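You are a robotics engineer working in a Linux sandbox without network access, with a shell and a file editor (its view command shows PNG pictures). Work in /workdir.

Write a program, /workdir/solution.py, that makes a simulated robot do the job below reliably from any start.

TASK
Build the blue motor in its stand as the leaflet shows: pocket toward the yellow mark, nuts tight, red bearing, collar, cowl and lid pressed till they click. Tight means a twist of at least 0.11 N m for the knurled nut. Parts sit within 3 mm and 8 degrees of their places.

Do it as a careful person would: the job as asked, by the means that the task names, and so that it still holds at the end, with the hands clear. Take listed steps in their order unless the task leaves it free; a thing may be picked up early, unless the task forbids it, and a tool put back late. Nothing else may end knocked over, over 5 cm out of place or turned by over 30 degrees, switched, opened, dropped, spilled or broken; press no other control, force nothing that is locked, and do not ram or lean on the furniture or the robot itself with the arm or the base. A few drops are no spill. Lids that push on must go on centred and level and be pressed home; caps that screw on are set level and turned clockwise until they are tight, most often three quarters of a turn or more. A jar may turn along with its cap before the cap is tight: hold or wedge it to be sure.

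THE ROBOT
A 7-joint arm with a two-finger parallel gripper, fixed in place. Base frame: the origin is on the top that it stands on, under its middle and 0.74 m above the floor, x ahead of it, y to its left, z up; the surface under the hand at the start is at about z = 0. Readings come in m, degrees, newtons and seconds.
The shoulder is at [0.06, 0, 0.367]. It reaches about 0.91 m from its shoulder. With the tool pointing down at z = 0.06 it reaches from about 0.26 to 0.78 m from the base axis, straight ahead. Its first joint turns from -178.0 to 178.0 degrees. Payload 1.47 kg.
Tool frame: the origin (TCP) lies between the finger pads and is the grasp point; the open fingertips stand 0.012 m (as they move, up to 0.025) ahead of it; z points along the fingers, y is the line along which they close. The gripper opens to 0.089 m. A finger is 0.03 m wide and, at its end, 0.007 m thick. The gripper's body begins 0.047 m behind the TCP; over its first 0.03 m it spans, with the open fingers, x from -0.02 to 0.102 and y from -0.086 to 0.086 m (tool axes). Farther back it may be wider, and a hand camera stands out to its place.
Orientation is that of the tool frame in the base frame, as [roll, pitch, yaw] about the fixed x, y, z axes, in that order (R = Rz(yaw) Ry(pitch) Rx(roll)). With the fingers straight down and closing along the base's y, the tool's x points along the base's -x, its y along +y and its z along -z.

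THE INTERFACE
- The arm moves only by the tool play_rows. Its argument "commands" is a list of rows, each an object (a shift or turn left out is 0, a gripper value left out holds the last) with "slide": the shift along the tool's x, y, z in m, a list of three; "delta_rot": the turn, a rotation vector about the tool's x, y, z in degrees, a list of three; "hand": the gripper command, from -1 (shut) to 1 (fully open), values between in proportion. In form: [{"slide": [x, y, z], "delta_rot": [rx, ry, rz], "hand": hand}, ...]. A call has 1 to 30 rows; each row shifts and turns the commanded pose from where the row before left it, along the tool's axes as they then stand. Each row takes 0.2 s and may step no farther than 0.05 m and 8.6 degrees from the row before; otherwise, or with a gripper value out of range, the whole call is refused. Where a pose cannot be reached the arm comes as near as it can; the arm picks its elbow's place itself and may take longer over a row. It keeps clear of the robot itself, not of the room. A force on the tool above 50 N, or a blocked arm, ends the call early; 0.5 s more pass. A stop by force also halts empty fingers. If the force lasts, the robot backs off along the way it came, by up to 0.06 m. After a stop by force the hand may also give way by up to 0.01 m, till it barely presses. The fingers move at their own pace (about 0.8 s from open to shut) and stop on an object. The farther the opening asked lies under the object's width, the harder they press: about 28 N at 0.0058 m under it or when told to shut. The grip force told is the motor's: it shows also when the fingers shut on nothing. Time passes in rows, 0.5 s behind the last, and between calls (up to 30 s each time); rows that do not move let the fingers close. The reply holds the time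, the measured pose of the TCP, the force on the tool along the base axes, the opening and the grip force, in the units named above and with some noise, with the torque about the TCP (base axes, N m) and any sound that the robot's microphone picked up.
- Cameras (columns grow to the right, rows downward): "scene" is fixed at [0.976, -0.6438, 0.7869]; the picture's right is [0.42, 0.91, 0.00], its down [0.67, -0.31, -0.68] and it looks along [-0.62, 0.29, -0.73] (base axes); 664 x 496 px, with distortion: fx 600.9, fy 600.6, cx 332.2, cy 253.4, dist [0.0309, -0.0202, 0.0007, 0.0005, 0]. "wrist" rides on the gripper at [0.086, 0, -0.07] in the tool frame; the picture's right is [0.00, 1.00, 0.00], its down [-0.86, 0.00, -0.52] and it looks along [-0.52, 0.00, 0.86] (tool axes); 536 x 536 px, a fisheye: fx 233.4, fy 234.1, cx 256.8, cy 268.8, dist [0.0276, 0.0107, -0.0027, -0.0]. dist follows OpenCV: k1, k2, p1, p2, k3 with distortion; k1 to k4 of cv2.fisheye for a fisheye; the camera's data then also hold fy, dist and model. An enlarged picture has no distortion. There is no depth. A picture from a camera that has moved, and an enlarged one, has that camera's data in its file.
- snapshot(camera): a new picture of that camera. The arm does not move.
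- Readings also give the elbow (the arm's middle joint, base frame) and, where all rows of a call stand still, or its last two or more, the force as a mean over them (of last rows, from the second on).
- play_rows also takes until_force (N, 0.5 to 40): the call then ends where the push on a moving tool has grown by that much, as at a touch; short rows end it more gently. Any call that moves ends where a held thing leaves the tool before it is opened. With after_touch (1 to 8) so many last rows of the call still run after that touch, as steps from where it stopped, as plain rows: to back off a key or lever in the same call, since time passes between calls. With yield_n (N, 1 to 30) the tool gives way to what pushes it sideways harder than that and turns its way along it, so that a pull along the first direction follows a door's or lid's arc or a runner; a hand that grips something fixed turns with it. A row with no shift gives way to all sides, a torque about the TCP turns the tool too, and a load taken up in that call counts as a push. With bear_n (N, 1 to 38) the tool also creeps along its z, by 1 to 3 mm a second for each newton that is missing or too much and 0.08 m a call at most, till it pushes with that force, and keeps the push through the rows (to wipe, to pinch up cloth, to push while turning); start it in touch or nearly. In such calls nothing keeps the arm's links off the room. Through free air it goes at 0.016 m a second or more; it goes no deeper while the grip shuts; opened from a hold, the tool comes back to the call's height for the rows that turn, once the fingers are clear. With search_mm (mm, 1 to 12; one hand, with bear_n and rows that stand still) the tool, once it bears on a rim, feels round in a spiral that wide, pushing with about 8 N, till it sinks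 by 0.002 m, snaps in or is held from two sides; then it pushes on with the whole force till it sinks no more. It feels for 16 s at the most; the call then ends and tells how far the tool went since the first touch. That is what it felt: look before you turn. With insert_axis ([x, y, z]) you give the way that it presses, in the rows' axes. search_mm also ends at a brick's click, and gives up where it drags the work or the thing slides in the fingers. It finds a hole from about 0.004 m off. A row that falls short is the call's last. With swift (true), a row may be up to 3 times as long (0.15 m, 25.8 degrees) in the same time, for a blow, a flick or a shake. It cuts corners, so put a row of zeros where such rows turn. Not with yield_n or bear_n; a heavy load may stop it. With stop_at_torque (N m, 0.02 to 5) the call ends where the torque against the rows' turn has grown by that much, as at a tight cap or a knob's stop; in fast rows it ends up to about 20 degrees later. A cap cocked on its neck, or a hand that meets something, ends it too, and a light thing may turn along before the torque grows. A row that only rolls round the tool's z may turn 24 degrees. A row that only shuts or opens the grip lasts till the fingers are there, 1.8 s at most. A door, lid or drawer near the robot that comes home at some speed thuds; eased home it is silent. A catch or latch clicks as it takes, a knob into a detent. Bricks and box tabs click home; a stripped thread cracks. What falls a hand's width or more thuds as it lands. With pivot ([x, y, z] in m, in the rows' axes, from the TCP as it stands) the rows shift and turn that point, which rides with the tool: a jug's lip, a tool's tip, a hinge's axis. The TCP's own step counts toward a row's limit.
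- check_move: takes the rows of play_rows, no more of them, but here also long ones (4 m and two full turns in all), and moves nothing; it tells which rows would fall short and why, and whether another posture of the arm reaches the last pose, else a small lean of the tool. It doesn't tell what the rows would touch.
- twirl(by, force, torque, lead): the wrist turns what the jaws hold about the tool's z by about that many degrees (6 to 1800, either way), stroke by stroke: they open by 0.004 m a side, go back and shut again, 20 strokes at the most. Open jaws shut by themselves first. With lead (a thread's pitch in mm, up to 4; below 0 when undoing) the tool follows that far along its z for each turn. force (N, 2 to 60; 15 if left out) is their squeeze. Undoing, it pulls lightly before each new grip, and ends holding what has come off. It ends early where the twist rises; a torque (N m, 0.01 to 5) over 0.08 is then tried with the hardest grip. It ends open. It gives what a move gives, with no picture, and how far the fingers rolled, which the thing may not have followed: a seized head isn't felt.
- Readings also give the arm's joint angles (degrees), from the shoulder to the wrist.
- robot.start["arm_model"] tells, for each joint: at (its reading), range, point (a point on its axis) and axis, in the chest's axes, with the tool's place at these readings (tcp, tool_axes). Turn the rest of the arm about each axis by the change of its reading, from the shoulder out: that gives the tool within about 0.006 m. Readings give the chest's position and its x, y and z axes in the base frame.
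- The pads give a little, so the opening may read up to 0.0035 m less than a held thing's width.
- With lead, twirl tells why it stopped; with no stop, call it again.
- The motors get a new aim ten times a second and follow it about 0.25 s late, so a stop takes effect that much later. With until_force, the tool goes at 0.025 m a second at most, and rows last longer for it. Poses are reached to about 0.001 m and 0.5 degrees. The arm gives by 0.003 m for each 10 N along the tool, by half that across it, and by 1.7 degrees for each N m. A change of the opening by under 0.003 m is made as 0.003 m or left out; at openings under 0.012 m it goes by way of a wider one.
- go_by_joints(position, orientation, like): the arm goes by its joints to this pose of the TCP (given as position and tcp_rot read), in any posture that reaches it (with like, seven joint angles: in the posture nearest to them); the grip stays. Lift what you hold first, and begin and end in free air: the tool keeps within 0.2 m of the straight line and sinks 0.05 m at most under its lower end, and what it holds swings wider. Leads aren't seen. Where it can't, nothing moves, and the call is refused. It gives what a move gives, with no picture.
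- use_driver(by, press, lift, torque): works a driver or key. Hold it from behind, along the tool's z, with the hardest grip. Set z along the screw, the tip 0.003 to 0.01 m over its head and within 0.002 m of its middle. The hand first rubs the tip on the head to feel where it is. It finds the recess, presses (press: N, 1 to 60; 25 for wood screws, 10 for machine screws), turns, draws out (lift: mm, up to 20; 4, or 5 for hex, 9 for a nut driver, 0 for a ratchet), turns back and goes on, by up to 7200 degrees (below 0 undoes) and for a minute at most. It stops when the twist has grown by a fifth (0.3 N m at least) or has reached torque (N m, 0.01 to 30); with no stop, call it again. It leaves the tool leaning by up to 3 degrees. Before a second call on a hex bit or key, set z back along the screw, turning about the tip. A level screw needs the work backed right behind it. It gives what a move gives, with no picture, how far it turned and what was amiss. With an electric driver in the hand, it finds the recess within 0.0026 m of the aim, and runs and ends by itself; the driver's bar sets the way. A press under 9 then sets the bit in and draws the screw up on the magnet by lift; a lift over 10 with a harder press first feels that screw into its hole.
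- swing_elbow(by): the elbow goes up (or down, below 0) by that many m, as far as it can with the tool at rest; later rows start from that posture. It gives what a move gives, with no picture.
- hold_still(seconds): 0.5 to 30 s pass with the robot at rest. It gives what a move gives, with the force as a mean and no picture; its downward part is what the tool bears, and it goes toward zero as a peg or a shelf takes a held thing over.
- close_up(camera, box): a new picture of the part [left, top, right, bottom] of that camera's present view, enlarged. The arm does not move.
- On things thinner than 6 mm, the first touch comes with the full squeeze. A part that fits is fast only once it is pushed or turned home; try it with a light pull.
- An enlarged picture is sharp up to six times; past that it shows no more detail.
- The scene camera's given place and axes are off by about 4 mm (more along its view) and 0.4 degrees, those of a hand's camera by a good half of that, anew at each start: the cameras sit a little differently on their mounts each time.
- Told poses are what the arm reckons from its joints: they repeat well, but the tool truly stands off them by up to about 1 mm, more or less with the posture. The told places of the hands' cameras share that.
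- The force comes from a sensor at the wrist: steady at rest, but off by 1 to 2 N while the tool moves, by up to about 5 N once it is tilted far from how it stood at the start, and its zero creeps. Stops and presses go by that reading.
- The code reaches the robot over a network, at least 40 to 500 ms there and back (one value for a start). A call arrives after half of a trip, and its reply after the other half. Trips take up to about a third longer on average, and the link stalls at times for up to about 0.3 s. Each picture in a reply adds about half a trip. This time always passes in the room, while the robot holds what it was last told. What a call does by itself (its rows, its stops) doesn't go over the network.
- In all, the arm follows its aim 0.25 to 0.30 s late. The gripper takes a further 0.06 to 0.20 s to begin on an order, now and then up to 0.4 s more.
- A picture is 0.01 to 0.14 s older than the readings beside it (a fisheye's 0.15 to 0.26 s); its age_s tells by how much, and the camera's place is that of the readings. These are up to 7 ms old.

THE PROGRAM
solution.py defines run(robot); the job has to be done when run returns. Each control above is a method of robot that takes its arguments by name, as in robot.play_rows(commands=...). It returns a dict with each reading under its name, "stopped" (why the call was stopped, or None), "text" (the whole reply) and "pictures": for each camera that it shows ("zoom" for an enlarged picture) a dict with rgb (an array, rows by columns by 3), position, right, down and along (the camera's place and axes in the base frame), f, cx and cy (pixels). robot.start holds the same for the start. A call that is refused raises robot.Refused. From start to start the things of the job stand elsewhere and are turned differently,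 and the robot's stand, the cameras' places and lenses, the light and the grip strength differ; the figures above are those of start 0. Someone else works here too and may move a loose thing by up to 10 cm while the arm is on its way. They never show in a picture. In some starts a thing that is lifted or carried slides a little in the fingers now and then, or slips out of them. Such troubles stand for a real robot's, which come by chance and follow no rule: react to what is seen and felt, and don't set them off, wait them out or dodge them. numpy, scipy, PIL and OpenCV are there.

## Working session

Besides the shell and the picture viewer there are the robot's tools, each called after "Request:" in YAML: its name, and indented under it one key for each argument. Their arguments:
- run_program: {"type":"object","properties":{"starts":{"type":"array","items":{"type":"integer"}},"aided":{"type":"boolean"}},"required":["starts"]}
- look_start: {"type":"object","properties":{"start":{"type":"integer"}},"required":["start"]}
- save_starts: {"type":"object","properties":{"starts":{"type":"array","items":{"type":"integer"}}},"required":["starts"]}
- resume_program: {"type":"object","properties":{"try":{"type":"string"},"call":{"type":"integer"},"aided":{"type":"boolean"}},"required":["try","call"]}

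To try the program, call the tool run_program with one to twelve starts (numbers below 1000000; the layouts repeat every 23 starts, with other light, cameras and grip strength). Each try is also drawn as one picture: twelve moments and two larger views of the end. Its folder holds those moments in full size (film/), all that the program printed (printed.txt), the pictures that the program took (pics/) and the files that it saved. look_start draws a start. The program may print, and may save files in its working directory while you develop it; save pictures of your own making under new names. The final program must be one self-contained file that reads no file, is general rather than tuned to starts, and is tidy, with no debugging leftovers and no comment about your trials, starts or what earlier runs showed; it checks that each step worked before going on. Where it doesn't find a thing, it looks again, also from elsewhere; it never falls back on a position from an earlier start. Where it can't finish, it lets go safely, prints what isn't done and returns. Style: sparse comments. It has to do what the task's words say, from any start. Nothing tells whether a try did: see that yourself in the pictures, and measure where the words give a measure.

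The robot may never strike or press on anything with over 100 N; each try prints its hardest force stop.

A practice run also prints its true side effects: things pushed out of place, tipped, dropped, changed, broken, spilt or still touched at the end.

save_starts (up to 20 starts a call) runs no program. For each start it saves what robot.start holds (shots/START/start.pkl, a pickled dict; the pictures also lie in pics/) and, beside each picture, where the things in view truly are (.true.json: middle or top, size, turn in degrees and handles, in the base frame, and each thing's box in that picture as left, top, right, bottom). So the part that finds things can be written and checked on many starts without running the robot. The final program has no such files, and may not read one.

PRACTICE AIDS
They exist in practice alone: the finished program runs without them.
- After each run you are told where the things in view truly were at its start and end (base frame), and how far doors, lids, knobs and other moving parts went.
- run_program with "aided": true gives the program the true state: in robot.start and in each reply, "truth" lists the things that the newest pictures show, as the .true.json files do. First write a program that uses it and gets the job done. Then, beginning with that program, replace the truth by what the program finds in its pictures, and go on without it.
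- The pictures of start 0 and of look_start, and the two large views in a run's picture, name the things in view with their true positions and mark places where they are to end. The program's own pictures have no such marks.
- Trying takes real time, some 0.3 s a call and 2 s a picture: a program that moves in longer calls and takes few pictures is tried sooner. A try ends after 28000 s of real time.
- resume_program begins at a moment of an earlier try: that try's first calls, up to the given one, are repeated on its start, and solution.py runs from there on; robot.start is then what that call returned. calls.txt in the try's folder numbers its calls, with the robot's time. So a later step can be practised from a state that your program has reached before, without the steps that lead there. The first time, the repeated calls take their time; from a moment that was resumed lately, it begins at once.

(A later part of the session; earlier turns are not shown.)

Request:
run_program:
  starts: [725,726,727,728,729,730,731,732,733,734,735,736]
  aided: true

```text
start 725: the program ran to its end; ended at 2194 s after 1132 calls; force stops 0; side effects: none; picture: runs/069_start725/film.png
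truly, at the start (base frame, m): drive end shield middle [0.335, 0.336, 0.04], turned 43.0 degrees; blue motor stator middle [0.227, 0.241, 0.025], turned -38.0 degrees; cage rotor middle [0.437, 0.685, 0.064], turned 29.0 degrees; bearing spacer middle [0.471, 0.49, 0.004], turned 1.0 degrees; green sealed bearing middle [0.236, 0.6, 0.004], turned -132.0 degrees; fan end shield middle [0.415, 0.376, 0.009], turned -52.0 degrees; cooling fan middle [0.602, 0.531, 0.006], turned -44.0 degrees; little yellow capacitor middle [0.031, 0.434, 0.022], turned 10.0 degrees; red sealed bearing middle [0.392, 0.537, 0.004], turned 11.0 degrees; knurled nut middle [0.178, 0.505, 0.007], turned -173.0 degrees; knurled nut middle [0.57, 0.485, 0.007], turned 62.0 degrees; knurled nut middle [0.19, 0.319, 0.007], turned 35.0 degrees; knurled nut middle [0.242, 0.39, 0.007], turned 160.0 degrees; fan collar middle [0.461, 0.339, 0.004], turned 142.0 degrees; blue fan cowl middle [0.532, 0.58, 0.018], turned 146.0 degrees; pocket lid middle [0.176, 0.372, 0.009], turned 101.0 degrees
truly, at the end (base frame, m): drive end shield middle [0.301, 0.477, 0.08], turned 45.0 degrees; blue motor stator middle [0.313, 0.466, 0.074], turned 46.0 degrees; fan end shield middle [0.301, 0.478, 0.105], turned 45.0 degrees; cooling fan middle [0.3, 0.477, 0.121], turned -42.0 degrees; knurled nut middle [0.301, 0.44, 0.114], turned 136.0 degrees; knurled nut middle [0.338, 0.478, 0.114], turned -157.0 degrees; knurled nut middle [0.263, 0.477, 0.114], turned -13.0 degrees; knurled nut middle [0.301, 0.515, 0.114], turned 108.0 degrees; blue fan cowl middle [0.301, 0.478, 0.125], turned 141.0 degrees; pocket lid middle [0.336, 0.444, 0.092], turned -16.0 degrees; rotor rest middle [0.371, 0.633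, 0.024], turned 45.0 degrees; leaflet middle [-0.011, 0.611, 0.133], turned 48.0 degrees
built 16 calls 1132 real 1688 cpu 101

start 726: the program ran to its end; ended at 2425 s after 1234 calls; force stops 0; side effects: none; picture: runs/069_start726/film.png
truly, at the start (base frame, m): drive end shield middle [0.158, -0.322, 0.04], turned -92.0 degrees; blue motor stator middle [0.171, -0.185, 0.025], turned 12.0 degrees; cage rotor middle [0.717, -0.206, 0.064], turned -93.0 degrees; bearing spacer middle [0.281, -0.142, 0.004], turned -53.0 degrees; green sealed bearing middle [0.531, -0.305, 0.004], turned 123.0 degrees; fan end shield middle [0.452, -0.027, 0.009], turned 0.0 degrees; cooling fan middle [0.341, -0.189, 0.006], turned 143.0 degrees; little yellow capacitor middle [0.3, -0.294, 0.022], turned -87.0 degrees; red sealed bearing middle [0.219, -0.038, 0.004], turned -41.0 degrees; knurled nut middle [0.358, -0.123, 0.007], turned 128.0 degrees; knurled nut middle [0.329, -0.068, 0.007], turned 167.0 degrees; knurled nut middle [0.526, -0.216, 0.007], turned 145.0 degrees; knurled nut middle [0.739, -0.357, 0.007], turned -109.0 degrees; fan collar middle [0.49, -0.254, 0.004], turned 120.0 degrees; blue fan cowl middle [0.747, -0.29, 0.018], turned -164.0 degrees; pocket lid middle [0.314, -0.024, 0.009], turned 6.0 degrees
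truly, at the end (base frame, m): drive end shield middle [0.45, -0.175, 0.08], turned -91.0 degrees; blue motor stator middle [0.449, -0.191, 0.074], turned -3.0 degrees; fan end shield middle [0.45, -0.174, 0.105], turned -1.0 degrees; cooling fan middle [0.45, -0.174, 0.121], turned -174.0 degrees; knurled nut middle [0.424, -0.148, 0.114], turned -126.0 degrees; knurled nut middle [0.423, -0.201, 0.114], turned -156.0 degrees; knurled nut middle [0.477, -0.149, 0.114], turned 108.0 degrees; knurled nut middle [0.476, -0.202, 0.114], turned 30.0 degrees; blue fan cowl middle [0.45, -0.174, 0.125], turned -142.0 degrees; pocket lid middle [0.448, -0.224, 0.092], turned -79.0 degrees; rotor rest middle [0.61, -0.115, 0.024], turned 0.0 degrees; leaflet middle [0.53, 0.136, 0.133], turned 0.0 degrees
built 16 calls 1234 real 1724 cpu 85

start 727: the program ran to its end; ended at 2996 s after 2117 calls; force stops 0; side effects: none; picture: runs/069_start727/film.png
truly, at the start (base frame, m): drive end shield middle [0.328, -0.132, 0.04], turned -48.0 degrees; blue motor stator middle [0.11, -0.18, 0.025], turned 146.0 degrees; cage rotor middle [0.658, 0.011, 0.064], turned -19.0 degrees; bearing spacer middle [0.419, -0.244, 0.004], turned -42.0 degrees; green sealed bearing middle [0.227, -0.157, 0.004], turned 144.0 degrees; fan end shield middle [0.684, -0.296, 0.009], turned -176.0 degrees; cooling fan middle [0.678, -0.168, 0.006], turned 10.0 degrees; little yellow capacitor middle [0.192, -0.015, 0.022], turned 172.0 degrees; red sealed bearing middle [0.524, -0.03, 0.004], turned -108.0 degrees; knurled nut middle [0.288, -0.006, 0.007], turned 64.0 degrees; knurled nut middle [0.208, -0.243, 0.007], turned -171.0 degrees; knurled nut middle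 [0.379, -0.226, 0.007], turned -152.0 degrees; knurled nut middle [0.445, -0.285, 0.007], turned -94.0 degrees; fan collar middle [0.429, -0.321, 0.004], turned -103.0 degrees; blue fan cowl middle [0.825, -0.265, 0.018], turned 110.0 degrees; pocket lid middle [0.544, -0.23, 0.009], turned -128.0 degrees
truly, at the end (base frame, m): drive end shield middle [0.45, -0.125, 0.08], turned -91.0 degrees; blue motor stator middle [0.45, -0.141, 0.074], turned 1.0 degrees; fan end shield middle [0.45, -0.125, 0.105], turned 179.0 degrees; cooling fan middle [0.45, -0.125, 0.121], turned 24.0 degrees; little yellow capacitor middle [0.451, -0.174, 0.075], turned 80.0 degrees; knurled nut middle [0.424, -0.098, 0.114], turned 34.0 degrees; knurled nut middle [0.476, -0.152, 0.114], turned -135.0 degrees; knurled nut middle [0.477, -0.099, 0.114], turned -166.0 degrees; knurled nut middle [0.423, -0.151, 0.114], turned -81.0 degrees; blue fan cowl middle [0.45, -0.125, 0.125], turned 128.0 degrees; pocket lid middle [0.544, -0.23, 0.009], turned -128.0 degrees; rotor rest middle [0.61, -0.065, 0.024], turned 0.0 degrees; leaflet middle [0.413, 0.178, 0.133], turned -5.0 degrees
Stopped: the capacitor could not be picked up. Not done: capacitor, lid
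built 14 calls 2117 real 2472 cpu 364

start 728: the program ran to its end; ended at 2580 s after 1338 calls; force stops 0; side effects: none; picture: runs/069_start728/film.png
truly, at the start (base frame, m): drive end shield middle [0.172, -0.39, 0.04], turned -82.0 degrees; blue motor stator middle [0.273, -0.306, 0.025], turned -93.0 degrees; cage rotor middle [0.49, -0.154, 0.064], turned -152.0 degrees; bearing spacer middle [0.52, -0.302, 0.004], turned 56.0 degrees; green sealed bearing middle [0.442, -0.342, 0.004], turned -39.0 degrees; fan end shield middle [0.726, -0.219, 0.009], turned -171.0 degrees; cooling fan middle [0.359, -0.205, 0.006], turned 179.0 degrees; little yellow capacitor middle [0.299, -0.143, 0.022], turned 123.0 degrees; red sealed bearing middle [0.545, -0.352, 0.004], turned -46.0 degrees; knurled nut middle [0.08, -0.328, 0.007], turned 51.0 degrees; knurled nut middle [0.492, -0.427, 0.007], turned -87.0 degrees; knurled nut middle [0.617, -0.269, 0.007], turned -141.0 degrees; knurled nut middle [0.199, -0.215, 0.007], turned 40.0 degrees; fan collar middle [0.714, -0.322, 0.004], turned -100.0 degrees; blue fan cowl middle [0.803, -0.318, 0.018], turned 137.0 degrees; pocket lid middle [0.532, -0.053, 0.009], turned -145.0 degrees
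truly, at the end (base frame, m): drive end shield middle [0.45, -0.224, 0.08], turned -90.0 degrees; blue motor stator middle [0.45, -0.241, 0.074], turned 0.0 degrees; fan end shield middle [0.45, -0.224, 0.105], turned 179.0 degrees; cooling fan middle [0.45, -0.224, 0.121], turned -156.0 degrees; knurled nut middle [0.476, -0.251, 0.114], turned 103.0 degrees; knurled nut middle [0.423, -0.251, 0.114], turned -54.0 degrees; knurled nut middle [0.476, -0.198, 0.114], turned 122.0 degrees; knurled nut middle [0.423, -0.198, 0.114], turned 65.0 degrees; blue fan cowl middle [0.45, -0.224, 0.125], turned 179.0 degrees; pocket lid middle [0.45, -0.274, 0.092], turned 131.0 degrees; rotor rest middle [0.61, -0.165, 0.024], turned 0.0 degrees; leaflet middle [0.476, 0.106, 0.133], turned -6.0 degrees
built 16 calls 1338 real 1881 cpu 114

start 729: the program ran to its end; ended at 1902 s after 875 calls; force stops 0; side effects: none; picture: runs/069_start729/film.png
truly, at the start (base frame, m): drive end shield middle [0.272, -0.028, 0.04], turned -84.0 degrees; blue motor stator middle [0.118, -0.222, 0.025], turned -173.0 degrees; cage rotor middle [0.592, 0.019, 0.064], turned -143.0 degrees; bearing spacer middle [0.376, -0.14, 0.004], turned -94.0 degrees; green sealed bearing middle [0.509, 0.035, 0.004], turned 16.0 degrees; fan end shield middle [0.584, -0.224, 0.009], turned -65.0 degrees; cooling fan middle [0.385, -0.014, 0.006], turned 167.0 degrees; little yellow capacitor middle [0.527, -0.063, 0.022], turned 73.0 degrees; red sealed bearing middle [0.322, -0.177, 0.004], turned 131.0 degrees; knurled nut middle [0.299, -0.228, 0.007], turned -62.0 degrees; knurled nut middle [0.324, -0.284, 0.007], turned -35.0 degrees; knurled nut middle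 [0.479, -0.252, 0.007], turned -70.0 degrees; knurled nut middle [0.658, -0.179, 0.007], turned 84.0 degrees; fan collar middle [0.375, -0.196, 0.004], turned 49.0 degrees; blue fan cowl middle [0.7, -0.253, 0.018], turned -134.0 degrees; pocket lid middle [0.202, -0.189, 0.009], turned 86.0 degrees
truly, at the end (base frame, m): drive end shield middle [0.45, -0.125, 0.08], turned -90.0 degrees; blue motor stator middle [0.451, -0.142, 0.074], turned 0.0 degrees; fan end shield middle [0.451, -0.125, 0.105], turned -1.0 degrees; cooling fan middle [0.451, -0.125, 0.121], turned -176.0 degrees; knurled nut middle [0.424, -0.152, 0.114], turned -34.0 degrees; knurled nut middle [0.424, -0.099, 0.114], turned -11.0 degrees; knurled nut middle [0.477, -0.099, 0.114], turned -81.0 degrees; knurled nut middle [0.477, -0.152, 0.114], turned 74.0 degrees; blue fan cowl middle [0.451, -0.125, 0.125], turned -113.0 degrees; pocket lid middle [0.452, -0.174, 0.093], turned 49.0 degrees; rotor rest middle [0.61, -0.065, 0.024], turned 0.0 degrees; leaflet middle [0.525, 0.197, 0.133], turned -9.0 degrees
built 16 calls 875 real 1404 cpu 54

start 730: the program ran to its end; ended at 2322 s after 1189 calls; force stops 0; side effects: none; picture: runs/069_start730/film.png
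truly, at the start (base frame, m): drive end shield middle [0.29, 0.065, 0.04], turned -32.0 degrees; blue motor stator middle [0.29, 0.204, 0.025], turned 124.0 degrees; cage rotor middle [0.45, 0.343, 0.064], turned -3.0 degrees; bearing spacer middle [0.196, 0.428, 0.004], turned -107.0 degrees; green sealed bearing middle [0.291, 0.468, 0.004], turned 88.0 degrees; fan end shield middle [0.505, 0.58, 0.009], turned 7.0 degrees; cooling fan middle [0.686, 0.522, 0.006], turned -75.0 degrees; little yellow capacitor middle [0.117, 0.245, 0.022], turned 126.0 degrees; red sealed bearing middle [0.197, 0.253, 0.004], turned -92.0 degrees; knurled nut middle [0.27, 0.418, 0.007], turned 73.0 degrees; knurled nut middle [0.456, 0.258, 0.007], turned 27.0 degrees; knurled nut middle [0.487, 0.411, 0.007], turned -6.0 degrees; knurled nut middle [0.472, 0.498, 0.007], turned -171.0 degrees; fan collar middle [0.337, 0.152, 0.004], turned -54.0 degrees; blue fan cowl middle [0.605, 0.482, 0.018], turned -23.0 degrees; pocket lid middle [0.116, 0.4, 0.009], turned 78.0 degrees
truly, at the end (base frame, m): drive end shield middle [0.301, 0.336, 0.08], turned 45.0 degrees; blue motor stator middle [0.312, 0.325, 0.074], turned 45.0 degrees; fan end shield middle [0.301, 0.337, 0.105], turned -45.0 degrees; cooling fan middle [0.301, 0.336, 0.121], turned -70.0 degrees; knurled nut middle [0.301, 0.374, 0.114], turned 2.0 degrees; knurled nut middle [0.301, 0.299, 0.114], turned 22.0 degrees; knurled nut middle [0.263, 0.336, 0.114], turned -43.0 degrees; knurled nut middle [0.338, 0.336, 0.114], turned 152.0 degrees; blue fan cowl middle [0.301, 0.337, 0.125], turned -20.0 degrees; pocket lid middle [0.336, 0.302, 0.093], turned -49.0 degrees; rotor rest middle [0.371, 0.491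, 0.024], turned 45.0 degrees; leaflet middle [-0.006, 0.509, 0.133], turned 43.0 degrees
built 16 calls 1189 real 1725 cpu 84

start 731: the program ran to its end; ended at 2277 s after 1063 calls; force stops 0; side effects: none; picture: runs/069_start731/film.png
truly, at the start (base frame, m): drive end shield middle [0.108, 0.374, 0.04], turned 129.0 degrees; blue motor stator middle [0.23, 0.276, 0.025], turned -126.0 degrees; cage rotor middle [0.273, 0.48, 0.064], turned 137.0 degrees; bearing spacer middle [0.223, 0.514, 0.004], turned -27.0 degrees; green sealed bearing middle [0.044, 0.422, 0.004], turned 61.0 degrees; fan end shield middle [0.341, 0.726, 0.009], turned -9.0 degrees; cooling fan middle [0.567, 0.469, 0.006], turned -163.0 degrees; little yellow capacitor middle [0.222, 0.186, 0.022], turned 38.0 degrees; red sealed bearing middle [0.034, 0.246, 0.004], turned 15.0 degrees; knurled nut middle [0.123, 0.453, 0.007], turned -51.0 degrees; knurled nut middle [0.258, 0.658, 0.007], turned -53.0 degrees; knurled nut middle [0.339, 0.501, 0.007], turned -160.0 degrees; knurled nut middle [0.382, 0.439, 0.007], turned 157.0 degrees; fan collar middle [0.429, 0.603, 0.004], turned 15.0 degrees; blue fan cowl middle [0.461, 0.484, 0.018], turned 145.0 degrees; pocket lid middle [0.334, 0.362, 0.009], turned 82.0 degrees
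truly, at the end (base frame, m): drive end shield middle [0.23, 0.407, 0.08], turned 135.0 degrees; blue motor stator middle [0.241, 0.395, 0.074], turned 44.0 degrees; fan end shield middle [0.229, 0.407, 0.105], turned -46.0 degrees; cooling fan middle [0.229, 0.407, 0.121], turned -156.0 degrees; knurled nut middle [0.23, 0.444, 0.114], turned -139.0 degrees; knurled nut middle [0.267, 0.406, 0.114], turned -110.0 degrees; knurled nut middle [0.229, 0.369, 0.114], turned 104.0 degrees; knurled nut middle [0.192, 0.407, 0.114], turned 101.0 degrees; fan collar middle [0.229, 0.407, 0.131], turned 1.0 degrees; blue fan cowl middle [0.229, 0.407, 0.125], turned 119.0 degrees; pocket lid middle [0.264, 0.372, 0.092], turned -136.0 degrees; rotor rest middle [0.301, 0.562, 0.024], turned 45.0 degrees
built 16 calls 1063 real 1663 cpu 73

start 732: the program ran to its end; ended at 2463 s after 1088 calls; force stops 0; side effects: none; picture: runs/069_start732/film.png
truly, at the start (base frame, m): drive end shield middle [0.484, 0.125, 0.04], turned 118.0 degrees; blue motor stator middle [0.369, 0.22, 0.025], turned -130.0 degrees; cage rotor middle [0.643, 0.571, 0.064], turned 169.0 degrees; bearing spacer middle [0.409, 0.349, 0.004], turned -150.0 degrees; green sealed bearing middle [0.62, 0.404, 0.004], turned -30.0 degrees; fan end shield middle [0.609, 0.239, 0.009], turned -117.0 degrees; cooling fan middle [0.464, 0.518, 0.006], turned -23.0 degrees; little yellow capacitor middle [0.395, 0.452, 0.022], turned 100.0 degrees; red sealed bearing middle [0.377, 0.401, 0.004], turned -106.0 degrees; knurled nut middle [0.44, 0.253, 0.007], turned 146.0 degrees; knurled nut middle [0.731, 0.277, 0.007], turned -77.0 degrees; knurled nut middle [0.385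, 0.298, 0.007], turned 36.0 degrees; knurled nut middle [0.685, 0.26, 0.007], turned 69.0 degrees; fan collar middle [0.672, 0.392, 0.004], turned 60.0 degrees; blue fan cowl middle [0.712, 0.522, 0.018], turned -19.0 degrees; pocket lid middle [0.368, 0.083, 0.009], turned -45.0 degrees
truly, at the end (base frame, m): drive end shield middle [0.513, 0.336, 0.08], turned 134.0 degrees; blue motor stator middle [0.524, 0.324, 0.074], turned 44.0 degrees; fan end shield middle [0.513, 0.337, 0.105], turned -47.0 degrees; cooling fan middle [0.512, 0.336, 0.121], turned -32.0 degrees; knurled nut middle [0.512, 0.299, 0.114], turned 66.0 degrees; knurled nut middle [0.55, 0.336, 0.114], turned -84.0 degrees; knurled nut middle [0.513, 0.374, 0.114], turned -10.0 degrees; knurled nut middle [0.475, 0.337, 0.114], turned 59.0 degrees; blue fan cowl middle [0.513, 0.337, 0.125], turned -10.0 degrees; pocket lid middle [0.547, 0.301, 0.093], turned -105.0 degrees; rotor rest middle [0.583, 0.491, 0.024], turned 45.0 degrees; leaflet middle [0.222, 0.484, 0.133], turned 46.0 degrees
built 16 calls 1088 real 1732 cpu 82

start 733: the program ran to its end; ended at 3435 s after 2365 calls; force stops 0; side effects: motor nut2 on the floor; picture: runs/069_start733/film.png
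truly, at the start (base frame, m): drive end shield middle [0.503, -0.128, 0.04], turned 0.0 degrees; blue motor stator middle [0.203, -0.038, 0.025], turned -1.0 degrees; cage rotor middle [0.832, -0.088, 0.064], turned 157.0 degrees; bearing spacer middle [0.574, -0.161, 0.004], turned 64.0 degrees; green sealed bearing middle [0.852, -0.196, 0.004], turned -65.0 degrees; fan end shield middle [0.727, -0.152, 0.009], turned -14.0 degrees; cooling fan middle [0.837, 0.026, 0.006], turned 2.0 degrees; little yellow capacitor middle [0.354, 0.166, 0.022], turned -44.0 degrees; red sealed bearing middle [0.459, 0.174, 0.004], turned 139.0 degrees; knurled nut middle [0.389, 0.023, 0.007], turned 113.0 degrees; knurled nut middle [0.587, -0.219, 0.007], turned -50.0 degrees; knurled nut middle [0.311, 0.022, 0.007], turned -156.0 degrees; knurled nut middle [0.76, -0.031, 0.007], turned -134.0 degrees; fan collar middle [0.395, -0.204, 0.004], turned -15.0 degrees; blue fan cowl middle [0.674, -0.064, 0.018], turned 174.0 degrees; pocket lid middle [0.407, -0.134, 0.009], turned -21.0 degrees
truly, at the end (base frame, m): drive end shield middle [0.499, -0.025, 0.08], turned 0.0 degrees; blue motor stator middle [0.5, -0.042, 0.074], turned 1.0 degrees; cage rotor middle [0.5, -0.025, 0.074], turned 163.0 degrees; fan end shield middle [0.5, -0.025, 0.105], turned 89.0 degrees; cooling fan middle [0.837, 0.026, 0.006], turned 2.0 degrees; little yellow capacitor middle [0.32, 0.095, 0.022], turned -53.0 degrees; knurled nut middle [0.526, 0.001, 0.114], turned 48.0 degrees; knurled nut middle [0.473, -0.052, 0.114], turned -178.0 degrees; knurled nut middle [0.473, 0.001, 0.114], turned -155.0 degrees; fan collar middle [0.395, -0.204, 0.004], turned -15.0 degrees; blue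 fan cowl middle [0.674, -0.064, 0.018], turned 174.0 degrees; pocket lid middle [0.407, -0.134, 0.009], turned -21.0 degrees; rotor rest middle [0.66, 0.035, 0.024], turned 0.0 degrees; leaflet middle [0.446, 0.316, 0.133], turned -1.0 degrees
Stopped: the knurled nut could not be picked up. Not done: knurled nut, fan, collar, cowl, capacitor, lid
built 10 calls 2365 real 2854 cpu 692

start 734: the program ran to its end; ended at 1932 s after 868 calls; force stops 0; side effects: none; picture: runs/069_start734/film.png
truly, at the start (base frame, m): drive end shield middle [0.178, -0.358, 0.04], turned 34.0 degrees; blue motor stator middle [0.29, -0.278, 0.025], turned -35.0 degrees; cage rotor middle [0.46, -0.305, 0.064], turned -29.0 degrees; bearing spacer middle [0.422, -0.395, 0.004], turned -177.0 degrees; green sealed bearing middle [0.258, -0.519, 0.004], turned -6.0 degrees; fan end shield middle [0.398, -0.534, 0.009], turned 65.0 degrees; cooling fan middle [0.586, -0.519, 0.006], turned 23.0 degrees; little yellow capacitor middle [0.256, -0.175, 0.022], turned 50.0 degrees; red sealed bearing middle [0.169, -0.228, 0.004], turned -88.0 degrees; knurled nut middle [0.337, -0.495, 0.007], turned -29.0 degrees; knurled nut middle [0.221, -0.248, 0.007], turned -169.0 degrees; knurled nut middle [0.226, -0.433, 0.007], turned 80.0 degrees; knurled nut middle [0.048, -0.327, 0.007], turned 79.0 degrees; fan collar middle [0.511, -0.363, 0.004], turned 111.0 degrees; blue fan cowl middle [0.541, -0.604, 0.018], turned -40.0 degrees; pocket lid middle [0.358, -0.185, 0.009], turned 104.0 degrees
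truly, at the end (base frame, m): drive end shield middle [0.336, -0.372, 0.08], turned 45.0 degrees; blue motor stator middle [0.324, -0.384, 0.074], turned -45.0 degrees; fan end shield middle [0.337, -0.372, 0.105], turned 44.0 degrees; cooling fan middle [0.336, -0.372, 0.121], turned 14.0 degrees; knurled nut middle [0.374, -0.372, 0.114], turned -65.0 degrees; knurled nut middle [0.336, -0.334, 0.114], turned 173.0 degrees; knurled nut middle [0.299, -0.372, 0.114], turned 132.0 degrees; knurled nut middle [0.336, -0.409, 0.114], turned 99.0 degrees; blue fan cowl middle [0.337, -0.372, 0.125], turned -33.0 degrees; pocket lid middle [0.302, -0.407, 0.092], turned 3.0 degrees; rotor rest middle [0.492, -0.442, 0.024], turned -45.0 degrees; leaflet middle [0.601, -0.169, 0.133], turned -50.0 degrees
built 16 calls 868 real 1364 cpu 42

start 735: the program ran to its end; ended at 2355 s after 971 calls; force stops 0; side effects: none; picture: runs/069_start735/film.png
truly, at the start (base frame, m): drive end shield middle [0.338, 0.093, 0.04], turned 102.0 degrees; blue motor stator middle [0.161, 0.292, 0.025], turned -119.0 degrees; cage rotor middle [0.593, 0.484, 0.064], turned -50.0 degrees; bearing spacer middle [0.381, 0.449, 0.004], turned -28.0 degrees; green sealed bearing middle [0.31, 0.426, 0.004], turned 146.0 degrees; fan end shield middle [0.522, 0.35, 0.009], turned 42.0 degrees; cooling fan middle [0.56, 0.562, 0.006], turned 137.0 degrees; little yellow capacitor middle [0.259, 0.322, 0.022], turned -133.0 degrees; red sealed bearing middle [0.191, 0.105, 0.004], turned -72.0 degrees; knurled nut middle [0.59, 0.38, 0.007], turned -32.0 degrees; knurled nut middle [0.3, 0.234, 0.007], turned -19.0 degrees; knurled nut middle [0.53,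 0.462, 0.007], turned -130.0 degrees; knurled nut middle [0.419, 0.394, 0.007], turned 3.0 degrees; fan collar middle [0.482, 0.574, 0.004], turned 139.0 degrees; blue fan cowl middle [0.708, 0.458, 0.018], turned -161.0 degrees; pocket lid middle [0.202, 0.194, 0.009], turned -89.0 degrees
truly, at the end (base frame, m): drive end shield middle [0.371, 0.337, 0.08], turned 135.0 degrees; blue motor stator middle [0.383, 0.325, 0.074], turned 44.0 degrees; fan end shield middle [0.371, 0.337, 0.105], turned 45.0 degrees; cooling fan middle [0.371, 0.337, 0.121], turned 134.0 degrees; knurled nut middle [0.409, 0.337, 0.114], turned -52.0 degrees; knurled nut middle [0.371, 0.374, 0.114], turned -40.0 degrees; knurled nut middle [0.334, 0.337, 0.114], turned -169.0 degrees; knurled nut middle [0.371, 0.299, 0.114], turned -16.0 degrees; blue fan cowl middle [0.371, 0.337, 0.125], turned -152.0 degrees; pocket lid middle [0.405, 0.301, 0.092], turned -159.0 degrees; rotor rest middle [0.442, 0.491, 0.024], turned 45.0 degrees; leaflet middle [0.186, 0.583, 0.133], turned 46.0 degrees
built 16 calls 971 real 1602 cpu 51

start 736: the program ran to its end; ended at 2273 s after 921 calls; force stops 0; side effects: none; picture: runs/069_start736/film.png
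truly, at the start (base frame, m): drive end shield middle [0.232, -0.139, 0.04], turned 130.0 degrees; blue motor stator middle [0.117, -0.186, 0.025], turned -27.0 degrees; cage rotor middle [0.388, -0.349, 0.064], turned -56.0 degrees; bearing spacer middle [0.622, -0.367, 0.004], turned -162.0 degrees; green sealed bearing middle [0.708, -0.28, 0.004], turned 99.0 degrees; fan end shield middle [0.7, -0.354, 0.009], turned -89.0 degrees; cooling fan middle [0.468, -0.056, 0.006], turned -32.0 degrees; little yellow capacitor middle [0.503, -0.25, 0.022], turned 134.0 degrees; red sealed bearing middle [0.46, -0.371, 0.004], turned -106.0 degrees; knurled nut middle [0.487, -0.313, 0.007], turned -172.0 degrees; knurled nut middle [0.277, -0.411, 0.007], turned 16.0 degrees; knurled nut middle [0.532, -0.424, 0.007], turned -74.0 degrees; knurled nut middle [0.141, -0.415, 0.007], turned -118.0 degrees; fan collar middle [0.323, -0.165, 0.004], turned 43.0 degrees; blue fan cowl middle [0.571, -0.299, 0.018], turned -66.0 degrees; pocket lid middle [0.285, -0.31, 0.009], turned 15.0 degrees
truly, at the end (base frame, m): drive end shield middle [0.4, -0.225, 0.08], turned 0.0 degrees; blue motor stator middle [0.4, -0.242, 0.074], turned -1.0 degrees; fan end shield middle [0.4, -0.225, 0.105], turned -91.0 degrees; cooling fan middle [0.4, -0.225, 0.121], turned -25.0 degrees; knurled nut middle [0.427, -0.199, 0.114], turned 174.0 degrees; knurled nut middle [0.374, -0.252, 0.114], turned 58.0 degrees; knurled nut middle [0.374, -0.199, 0.114], turned -64.0 degrees; knurled nut middle [0.427, -0.252, 0.114], turned -65.0 degrees; blue fan cowl middle [0.4, -0.225, 0.125], turned -36.0 degrees; pocket lid middle [0.4, -0.274, 0.092], turned -21.0 degrees; rotor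 rest middle [0.56, -0.165, 0.024], turned 0.0 degrees; leaflet middle [0.363, 0.099, 0.133], turned -3.0 degrees
built 16 calls 921 real 1586 cpu 58
```

```bash
cd /workdir && ls && cat lg.sh && wc -l src/*.py && ./lg.sh 69 727 | tail -60
```

```text
base.py
cov.py
covv.py
dev.py
ed.py
exp1.py
exp10.py
exp11.py
exp12.py
exp13.py
exp14.py
exp15.py
exp2.py
exp3.py
exp4.py
exp5.py
exp6.py
exp7.py
exp8.py
exp9.py
gather.py
ih.py
jt.py
kin0.py
layouts.pkl
lg.sh
lq.py
mk.sh
mkx.py
mont.py
pics
pics.py
plans.py
rec.py
rect.py
runs
shots
sl.py
solution.py
src
src_019
src_024
src_037
src_044
src_047
src_048
src_052
src_058
src_060
src_067
src_069
start0
stress.py
stress2.py
t1.py
t10.py
t11.py
t12.py
t13.py
t14.py
t15.py
t16.py
t17.py
t18.py
t19.py
t2.py
t20.py
t21.py
t22.py
t23.py
t24.py
t25.py
t26.py
t27.py
t28.py
t29.py
t3.py
t30.py
t31.py
t32.py
t33.py
t34.py
t35.py
t36.py
t37.py
t38.py
t39.py
t4.py
t40.py
t41.py
t42.py
t43.py
t44.py
t5.py
t6.py
t60.py
t61.py
t62.py
t63.py
t64.py
t65.py
t7.py
t8.py
t9.py
trace.py
truth.py
unused.py
up.py
v
#!/bin/bash
# lg.sh run start [pattern]
grep -E "${3:-.}" runs/$(printf %03d $1)_start$2/log.txt | grep -v "swing_elbow\|twirl\|changed by as much" | sed 's/; the commanded.*//; s/ extra: \[\]//; s/  */ /g' | cut -c1-${W:-170}
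   62 src/a_head.py
  108 src/b_view.py
   87 src/c_edges.py
  163 src/d_arm.py
  210 src/e_parts.py
   92 src/f_eye.py
  194 src/g_grasp.py
  128 src/h_find.py
  498 src/i_bench.py
  288 src/j_job.py
 1830 total
[1814] sweep [-260. 100. 0.]
[1821] sweep [-260. -120. 0.]
[1829] sweep [160. -0. 0.]
[1836] sweep [400. 0. 0.]
[1843] sweep [-120. 0. 0.]
[1850] sweep [-380. 0. 0.]
[1856] measure capacitor LYING 180 [136.4 31. 0. ] 0.39 TRUE [ 0.8 -48.8 75. ] z[0.053, 0.097] tilt0 yaw80.0 extra: [('capac', 0.31, [456.0, -237.0]), ('capac', 0.38, [18
[1863] sweep [133. 27.3 0. ]
[1870] sweep [ 20. 100. 0.]
[1877] sweep [300. 100. 0.]
[1884] sweep [ 20. -120. 0.]
[1891] sweep [ 300. -120. 0.]
[1899] sweep [-260. 100. 0.]
[1906] sweep [-260. -120. 0.]
[1914] sweep [160. -0. 0.]
[1921] sweep [-120. 0. 0.]
[1928] sweep [400. 0. 0.]
[1937] sweep [-380. 0. 0.]
[1943] measure capacitor LYING 180 [136.4 31.2 0. ] 0.39 TRUE [ 0.8 -48.8 75. ] z[0.053, 0.097] tilt0 yaw80.0 extra: [('capac', 0.31, [456.0, -237.0]), ('capac', 0.39, [1
[1950] sweep [132.9 27.4 0. ]
[1958] sweep [ 20. 100. 0.]
[1965] sweep [300. 100. 0.]
[1972] sweep [ 20. -120. 0.]
[1979] sweep [ 300. -120. 0.]
[1987] sweep [-260. 100. 0.]
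[1994] sweep [-260. -120. 0.]
[2002] sweep [160. -0. 0.]
[2009] sweep [-120. 0. 0.]
[2016] sweep [400. 0. 0.]
[2025] sweep [-380. 0. 0.]
[2031] measure capacitor LYING 0 [183.6 31. 0. ] 0.39 TRUE [ 0.8 -48.8 75. ] z[0.053, 0.097] tilt0 yaw80.0 extra: [('capac', 0.31, [456.0, -237.0]), ('capac', 0.39, [133.
[2038] sweep [188.1 27.8 0. ]
[2045] sweep [300. 100. 0.]
[2052] sweep [ 20. 100. 0.]
[2059] sweep [ 300. -120. 0.]
[2066] sweep [ 20. -120. 0.]
[2074] sweep [-260. 100. 0.]
[2081] sweep [-260. -120. 0.]
[2089] sweep [160. -0. 0.]
[2096] sweep [400. 0. 0.]
[2103] sweep [-120. 0. 0.]
[2110] sweep [-380. 0. 0.]
[2116] measure capacitor LYING 180 [136.4 31.2 0. ] 0.39 TRUE [ 0.8 -48.8 75. ] z[0.053, 0.097] tilt0 yaw80.0 extra: [('capac', 0.31, [456.0, -237.0]), ('capac', 0.39, [1
Traceback (most recent call last):
 File "solution.py", line 1910, in build
 try: _build(s)
 ~~~~~~^^^
 File "solution.py", line 1610, in build
 self.persist(self.put_in, kind)
 ~~~~~~~~~~~~^^^^^^^^^^^^^^^^^^^
 File "solution.py", line 1621, in persist
 return step(*args)
 File "solution.py", line 1653, in put_in
 heading = self.bring(kind)
 File "solution.py", line 1680, in bring
 self.take(kind)
 ~~~~~~~~~^^^^^^
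 File "solution.py", line 1502, in take
 raise Trouble(f"the {kind.name} could not be picked up")
<run_path>.Trouble: the capacitor could not be picked up
```

```bash
cd /workdir && cat src/j_job.py
```

```text
@dataclass
class Seat:
    """Heights (mm) of a part's foot where it meets its place and where it rests, and the push that gets it there.

    The fingertips can go no lower than floor. A part that clicks is then pressed, with the fingers gap apart,
    till they stand at the height home.
    """
    entry: float
    rest: float
    push: float = 5
    presses: tuple = ()
    home: float = 0.0
    gap: float = 0.0
    floor: float = 0.0


FIRM = (15, 20, 25, 30, 34, 38)
SEATS = {
    DRIVE: Seat(49, 40, 8),
    RED_BEARING: Seat(52, 44, presses=FIRM, home=52.3, floor=53),
    STATOR: Seat(53, 49, 8),
    ROTOR: Seat(54, 10, 8),
    SPACER: Seat(138, 90, floor=93.6),
    GREEN_BEARING: Seat(138, 97),
    SHIELD: Seat(124, 96, 8),
    NUT: Seat(119, 111.7, 4),
    FAN: Seat(138, 114.7),
    COLLAR: Seat(138, 127, presses=FIRM, home=135.1, gap=0.0085),
    COWL: Seat(130, 107, presses=FIRM, home=142.8),
    CAPACITOR: Seat(80, 53),
    LID: Seat(97, 83, presses=(8, 11, 14, 17, 20), home=101.1),
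}
OUTBOARD = (POCKET, CAPACITOR, LID)
NUT_TOP, NUT_PITCH, NUT_TORQUE = 0.121, 0.8, 0.15


class Job(Bench):
    def __init__(self, robot):
        super().__init__(robot)
        self.done = []

    def build(self):
        self.persist(self.find_stand)
        self.frame = Part(DRIVE, self.stand, self.yaw)
        self.persist(self.survey)
        self.persist(self.clear_stand)
        for kind in KINDS:
            for _ in range(self.wanted(kind) + 2):
                if self.wanted(kind):
                    self.persist(self.put_in, kind)
                    self.persist(self.finish, self.built[-1])
            if self.wanted(kind):
                raise Trouble(f"the {kind.name} does not stay in its place")
            self.done.append(kind)

    def persist(self, step, *args):
        trouble = None
        for _ in range(7):
            try:
                self.start_over(trouble)
                return step(*args)
            except (Slipped, Blocked) as new:
                trouble = new
        raise trouble

    def place_of(self, kind):
        if kind is NUT:
            x, y = corners(ROD * MM)[(0, 2, 1, 3)[sum(part.kind is NUT for part in self.built)]]
            p = self.frame.p + turn("z", self.frame.yaw) @ [x, y, 0]
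        elif kind in OUTBOARD:
            p = self.pocket
        else:
            p = self.shaft if kind in (SPACER, GREEN_BEARING, FAN, COLLAR) else self.frame.p
        return at_height(p, SEATS[kind].rest * MM)

    def square_heading(self, offset=0.0):
        az = azimuth(self.stand)
        return az + wrap(self.frame.yaw - offset - az, 90)

    def heading_for(self, kind):
        if kind in OUTBOARD:
            outward = wrap(self.yaw - 90 - azimuth(self.stand))
            return azimuth(self.stand) + (outward if abs(outward) < 110 else wrap(outward, 180))
        if kind is STATOR:
            return self.yaw - self.held.yaw
        return self.square_heading(self.held.yaw if kind.period else 0.0)

    def put_in(self, kind):
        """Gets a part into its place, where it may also have dropped from the fingers."""
        if kind is CAPACITOR:
            self.straighten()
        try:
            heading = self.bring(kind)
            self.insert(self.place_of(kind), heading, SEATS[kind])
        except Slipped:
            if self.held.kind is not kind or apart(self.foot, self.place_of(kind)) > 0.006:
                raise
            self.free_hand()
        self.built.append(Part(kind, self.place_of(kind), self.frame.yaw))

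    def finish(self, part):
        """Lets go of a part in its place, makes it fast and checks it. One that is not there counts as loose again."""
        kind = part.kind
        if kind is NUT:
            self.screw_down(part)
            return
        if self.held:
            self.let_go()
        if SEATS[kind].presses:
            self.press(part)
        if self.inspect(part) is None:
            self.fallen.add(kind)
            self.built.remove(part)
        elif kind in (STATOR, SHIELD):
            self.straighten()

    def bring(self, kind):
        """Holds a part over its place. One that has slid in the fingers is put down and gripped anew."""
        for regrips_left in (2, 1, 0):
            self.take(kind)
            self.arm.clicked, heading = False, self.heading_for(kind)
            first, sure = self.in_hand()
            self.carry(self.holding_at(at_height(self.place_of(kind), self.hover()), heading))
            self.arm.raise_elbow()
            last, still = self.in_hand()
            if np.linalg.norm(last - first) < 2 * MM and still > 0.6 * sure:
                self.held.foot += np.clip(last, -1.5 * MM, 1.5 * MM) * [0.5, 1, 0] * (still > 0.3)
                break
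            if regrips_left:
                self.fallen.add(kind)
                self.set_down(slack=0.035)
        return heading

    def in_hand(self):
        """How far off its place in the tool frame the camera sees the held part, and how well."""
        arm, held = self.arm, self.held
        arm.rest()
        part = Part(held.kind, self.foot, arm.pose.heading + held.yaw)
        view = self.eye.look(part.edges, 0.008)
        seen = fit_place([view], best_place(view, part, 6 * MM, 0.75 * MM))
        return (seen.p - part.p) @ arm.axes, seen.sure

    def insert(self, place, heading, seat):
        """Lowers the held part into its place, feeling for it where it stops short."""
        arm, kind = self.arm, self.held.kind
        lowest = max(seat.rest * MM, seat.floor * MM - kind.tips)
        for _ in range(3):
            self.align(self.holding_at(at_height(place, self.foot[2]), heading))
            over = self.holding_at(at_height(place, (seat.entry + 3) * MM), heading)
            if arm.move(over, step=0.005, until_force=8):
                self.align(over)
            arm.bear(seat.push, 2 + (self.foot[2] - lowest) / 0.014, yield_n=3)
            if self.foot[2] > lowest + 0.003:
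                arm.bear(8, 1, search_mm=3)
                arm.bear(seat.push, 1 + max(0.0, self.foot[2] - lowest) / 0.014, yield_n=3)
            if self.foot[2] < lowest + 0.003:
                return
            self.go(arm.pose.at(over.p[2] + 0.005), step=0.005)
        raise Blocked(f"the {kind.name} does not go into its place")

    def touch(self, place, heading, height, gap=0.0):
        """Sets the fingertips down lightly on what stands at this place."""
        arm = self.arm
        over = Pose(at_height(place, height + 0.007 + tip_reach(gap)), heading)
        self.go(arm.pose.at(max(TRAVEL, arm.p[2])))
        arm.grip(gap)
        self.travel(over.shifted(0.015 * UP))
        self.align(over.shifted(0.015 * UP))
        if arm.move(over, step=0.004, until_force=4):
            self.align(over)
        arm.bear(4, 2.4, yield_n=3)

    def press(self, part):
        arm, seat = self.arm, SEATS[part.kind]
        for attempt in range(4):
            heading = self.heading_for(part.kind)
            if attempt % 2 and part.kind is COLLAR:
                heading -= np.copysign(90, wrap(heading - azimuth(self.stand)))
            self.touch(part.p, heading, seat.home * MM + 0.002, seat.gap)
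            for force in seat.presses:
                if not arm.clicked and arm.tips[2] / MM > seat.home - 3:
                    arm.bear(force, 2.4, yield_n=8)
            height = arm.tips[2] / MM - seat.home
            arm.bear(3, 1.6, yield_n=8)
            self.go(arm.pose.shifted(0.01 * UP), step=0.005)
            if height < (2.5 if arm.clicked else 0.3):
                return
            arm.clicked, part = False, self.inspect(part) or part
        raise Trouble(f"the {part.kind.name} does not click home")

    def straighten(self):
        """Turns the stator in its seat, by shutting the fingers on its pocket, till that faces the mark."""
        outward = -toward(self.yaw + 90)
        place = at_height(self.frame.p + POCKET_OUT * MM * outward, SEATS[STATOR].rest * MM)
        for tries_left in (2, 1, 0):
            seen = self.inspect(Part(POCKET, at_height(self.pocket, place[2])))
            off = abs((seen.p - place) @ toward(self.yaw)) if seen else 0.012
            if off < (2 if tries_left else 5) * MM:
                return
            pose = grasp_pose(place + 0.005 * outward, POCKET.width, POCKET.tips, self.heading_for(POCKET), 0, 0)
            self.travel(pose.at(TRAVEL))
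            self.arm.grip(POCKET.width + 2 * off + 0.008)
            if tries_left and self.arm.move(pose, step=0.005, until_force=8):
                self.arm.grip(0)
                self.arm.grip(POCKET.width + 0.008)
                self.pocket = place
        raise Trouble("the pocket does not face the mark")

    def straddle(self, nut, tips):
        """Brings the open fingers round a nut on its rod, to where they end at the height tips (mm) when shut."""
        arm = self.arm
        arm.grip(NUT.width + 0.009)
        if apart(arm.p, nut.p) > 0.005:
            self.travel(Pose(at_height(nut.p, TRAVEL), self.square_heading()))
        pose = Pose(at_height(nut.p, tips * MM + tip_reach(NUT.width)), arm.pose.heading)
        arm.move(pose, step=0.004, until_force=8)
        self.align(pose.at(arm.p[2]))

    def screw_down(self, nut):
        """Twirls a nut till it stops twice at the torque, and feels that it has come all the way down."""
        arm = self.arm
        self.held, arm.holding = None, 0.0
        for _ in range(3):
            self.straddle(nut, 118)
            arm.grip(0)
            there, stops = arm.opening > 0.7 * NUT.width, 0
            for tips in (118.5, 117.5, *[115.5] * 5):
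                if there and stops < 2:
                    self.straddle(nut, tips)
                    rolled = arm.twirl(by=1800, lead=NUT_PITCH, torque=NUT_TORQUE, force=15)["fingers rolled"]
                    twist = re.search(r"([\d.]+) N m", arm.stopped)
                    tight = "rose to the torque" in arm.stopped or twist and float(twist[1]) > 0.125
                    stops = 0 if not tight else stops + 1 if abs(rolled) < 45 else 1
            arm.grip(NUT.width + 0.009)
            self.go(arm.pose.shifted(0.015 * UP), step=0.005)
            self.go(arm.pose.at(TRAVEL))
            arm.unwind()
            if not there:
                self.fallen.add(NUT)
                self.built.remove(nut)
                return
            self.touch(nut.p, self.square_heading(), NUT_TOP)
            height = arm.tips[2] - NUT_TOP
            self.go(arm.pose.shifted(0.01 * UP), step=0.005)
            if height < 0.0018 and stops == 2:
                return
        raise Trouble("a nut is not tight")

    def locate(self, kind, place, back):
        """Where a part sits near this place, and the view of it from above."""
        part = Part(kind, place, self.yaw if kind is STATOR else self.frame.yaw)
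        heading = self.heading_for(kind) if kind in OUTBOARD else self.square_heading()
        self.travel(self.eye.above(place - back * toward(heading), heading, TRAVEL))
        play = (12 if kind is POCKET else 4) * MM
        view = self.look_at(part, play + 0.004)
        return fit_place([view], best_place(view, part, play, 0.75 * MM, range(-12, 13, 3))), view

    def inspect(self, fitted):
        """The part as it sits in its place, or None. The next ones' places are taken from it."""
        kind = fitted.kind
        for back in (0.0, 0.02, -0.015):
            part, view = self.locate(kind, fitted.p, back)
            if part.sure > 0.58:
                break
        else:
            return None
        if kind in (DRIVE, SHIELD):
            self.frame = part
        elif kind is RED_BEARING:
            self.frame.p = part.p
        elif kind is STATOR:
            self.pocket = part.p - POCKET_OUT * MM * toward(part.yaw + 90)
        elif kind in OUTBOARD:
            self.pocket = part.p
        if kind in (ROTOR, SPACER, SHIELD, FAN):
            tip = fit_place([view], best_place(view, Part(SHAFT_TIP, at_height(part.p, 0)), 2 * MM, 0.25 * MM))
            self.shaft = tip.p if tip.sure > 0.6 else part.p
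        return part


def run(robot):
    job = Job(robot)
    try:
        job.build()
    except Exception as trouble:
        print(f"Stopped: {trouble}. Not done:", ", ".join(kind.name for kind in KINDS if kind not in job.done))
    with suppress(Trouble, robot.Refused):
        job.withdraw()
```

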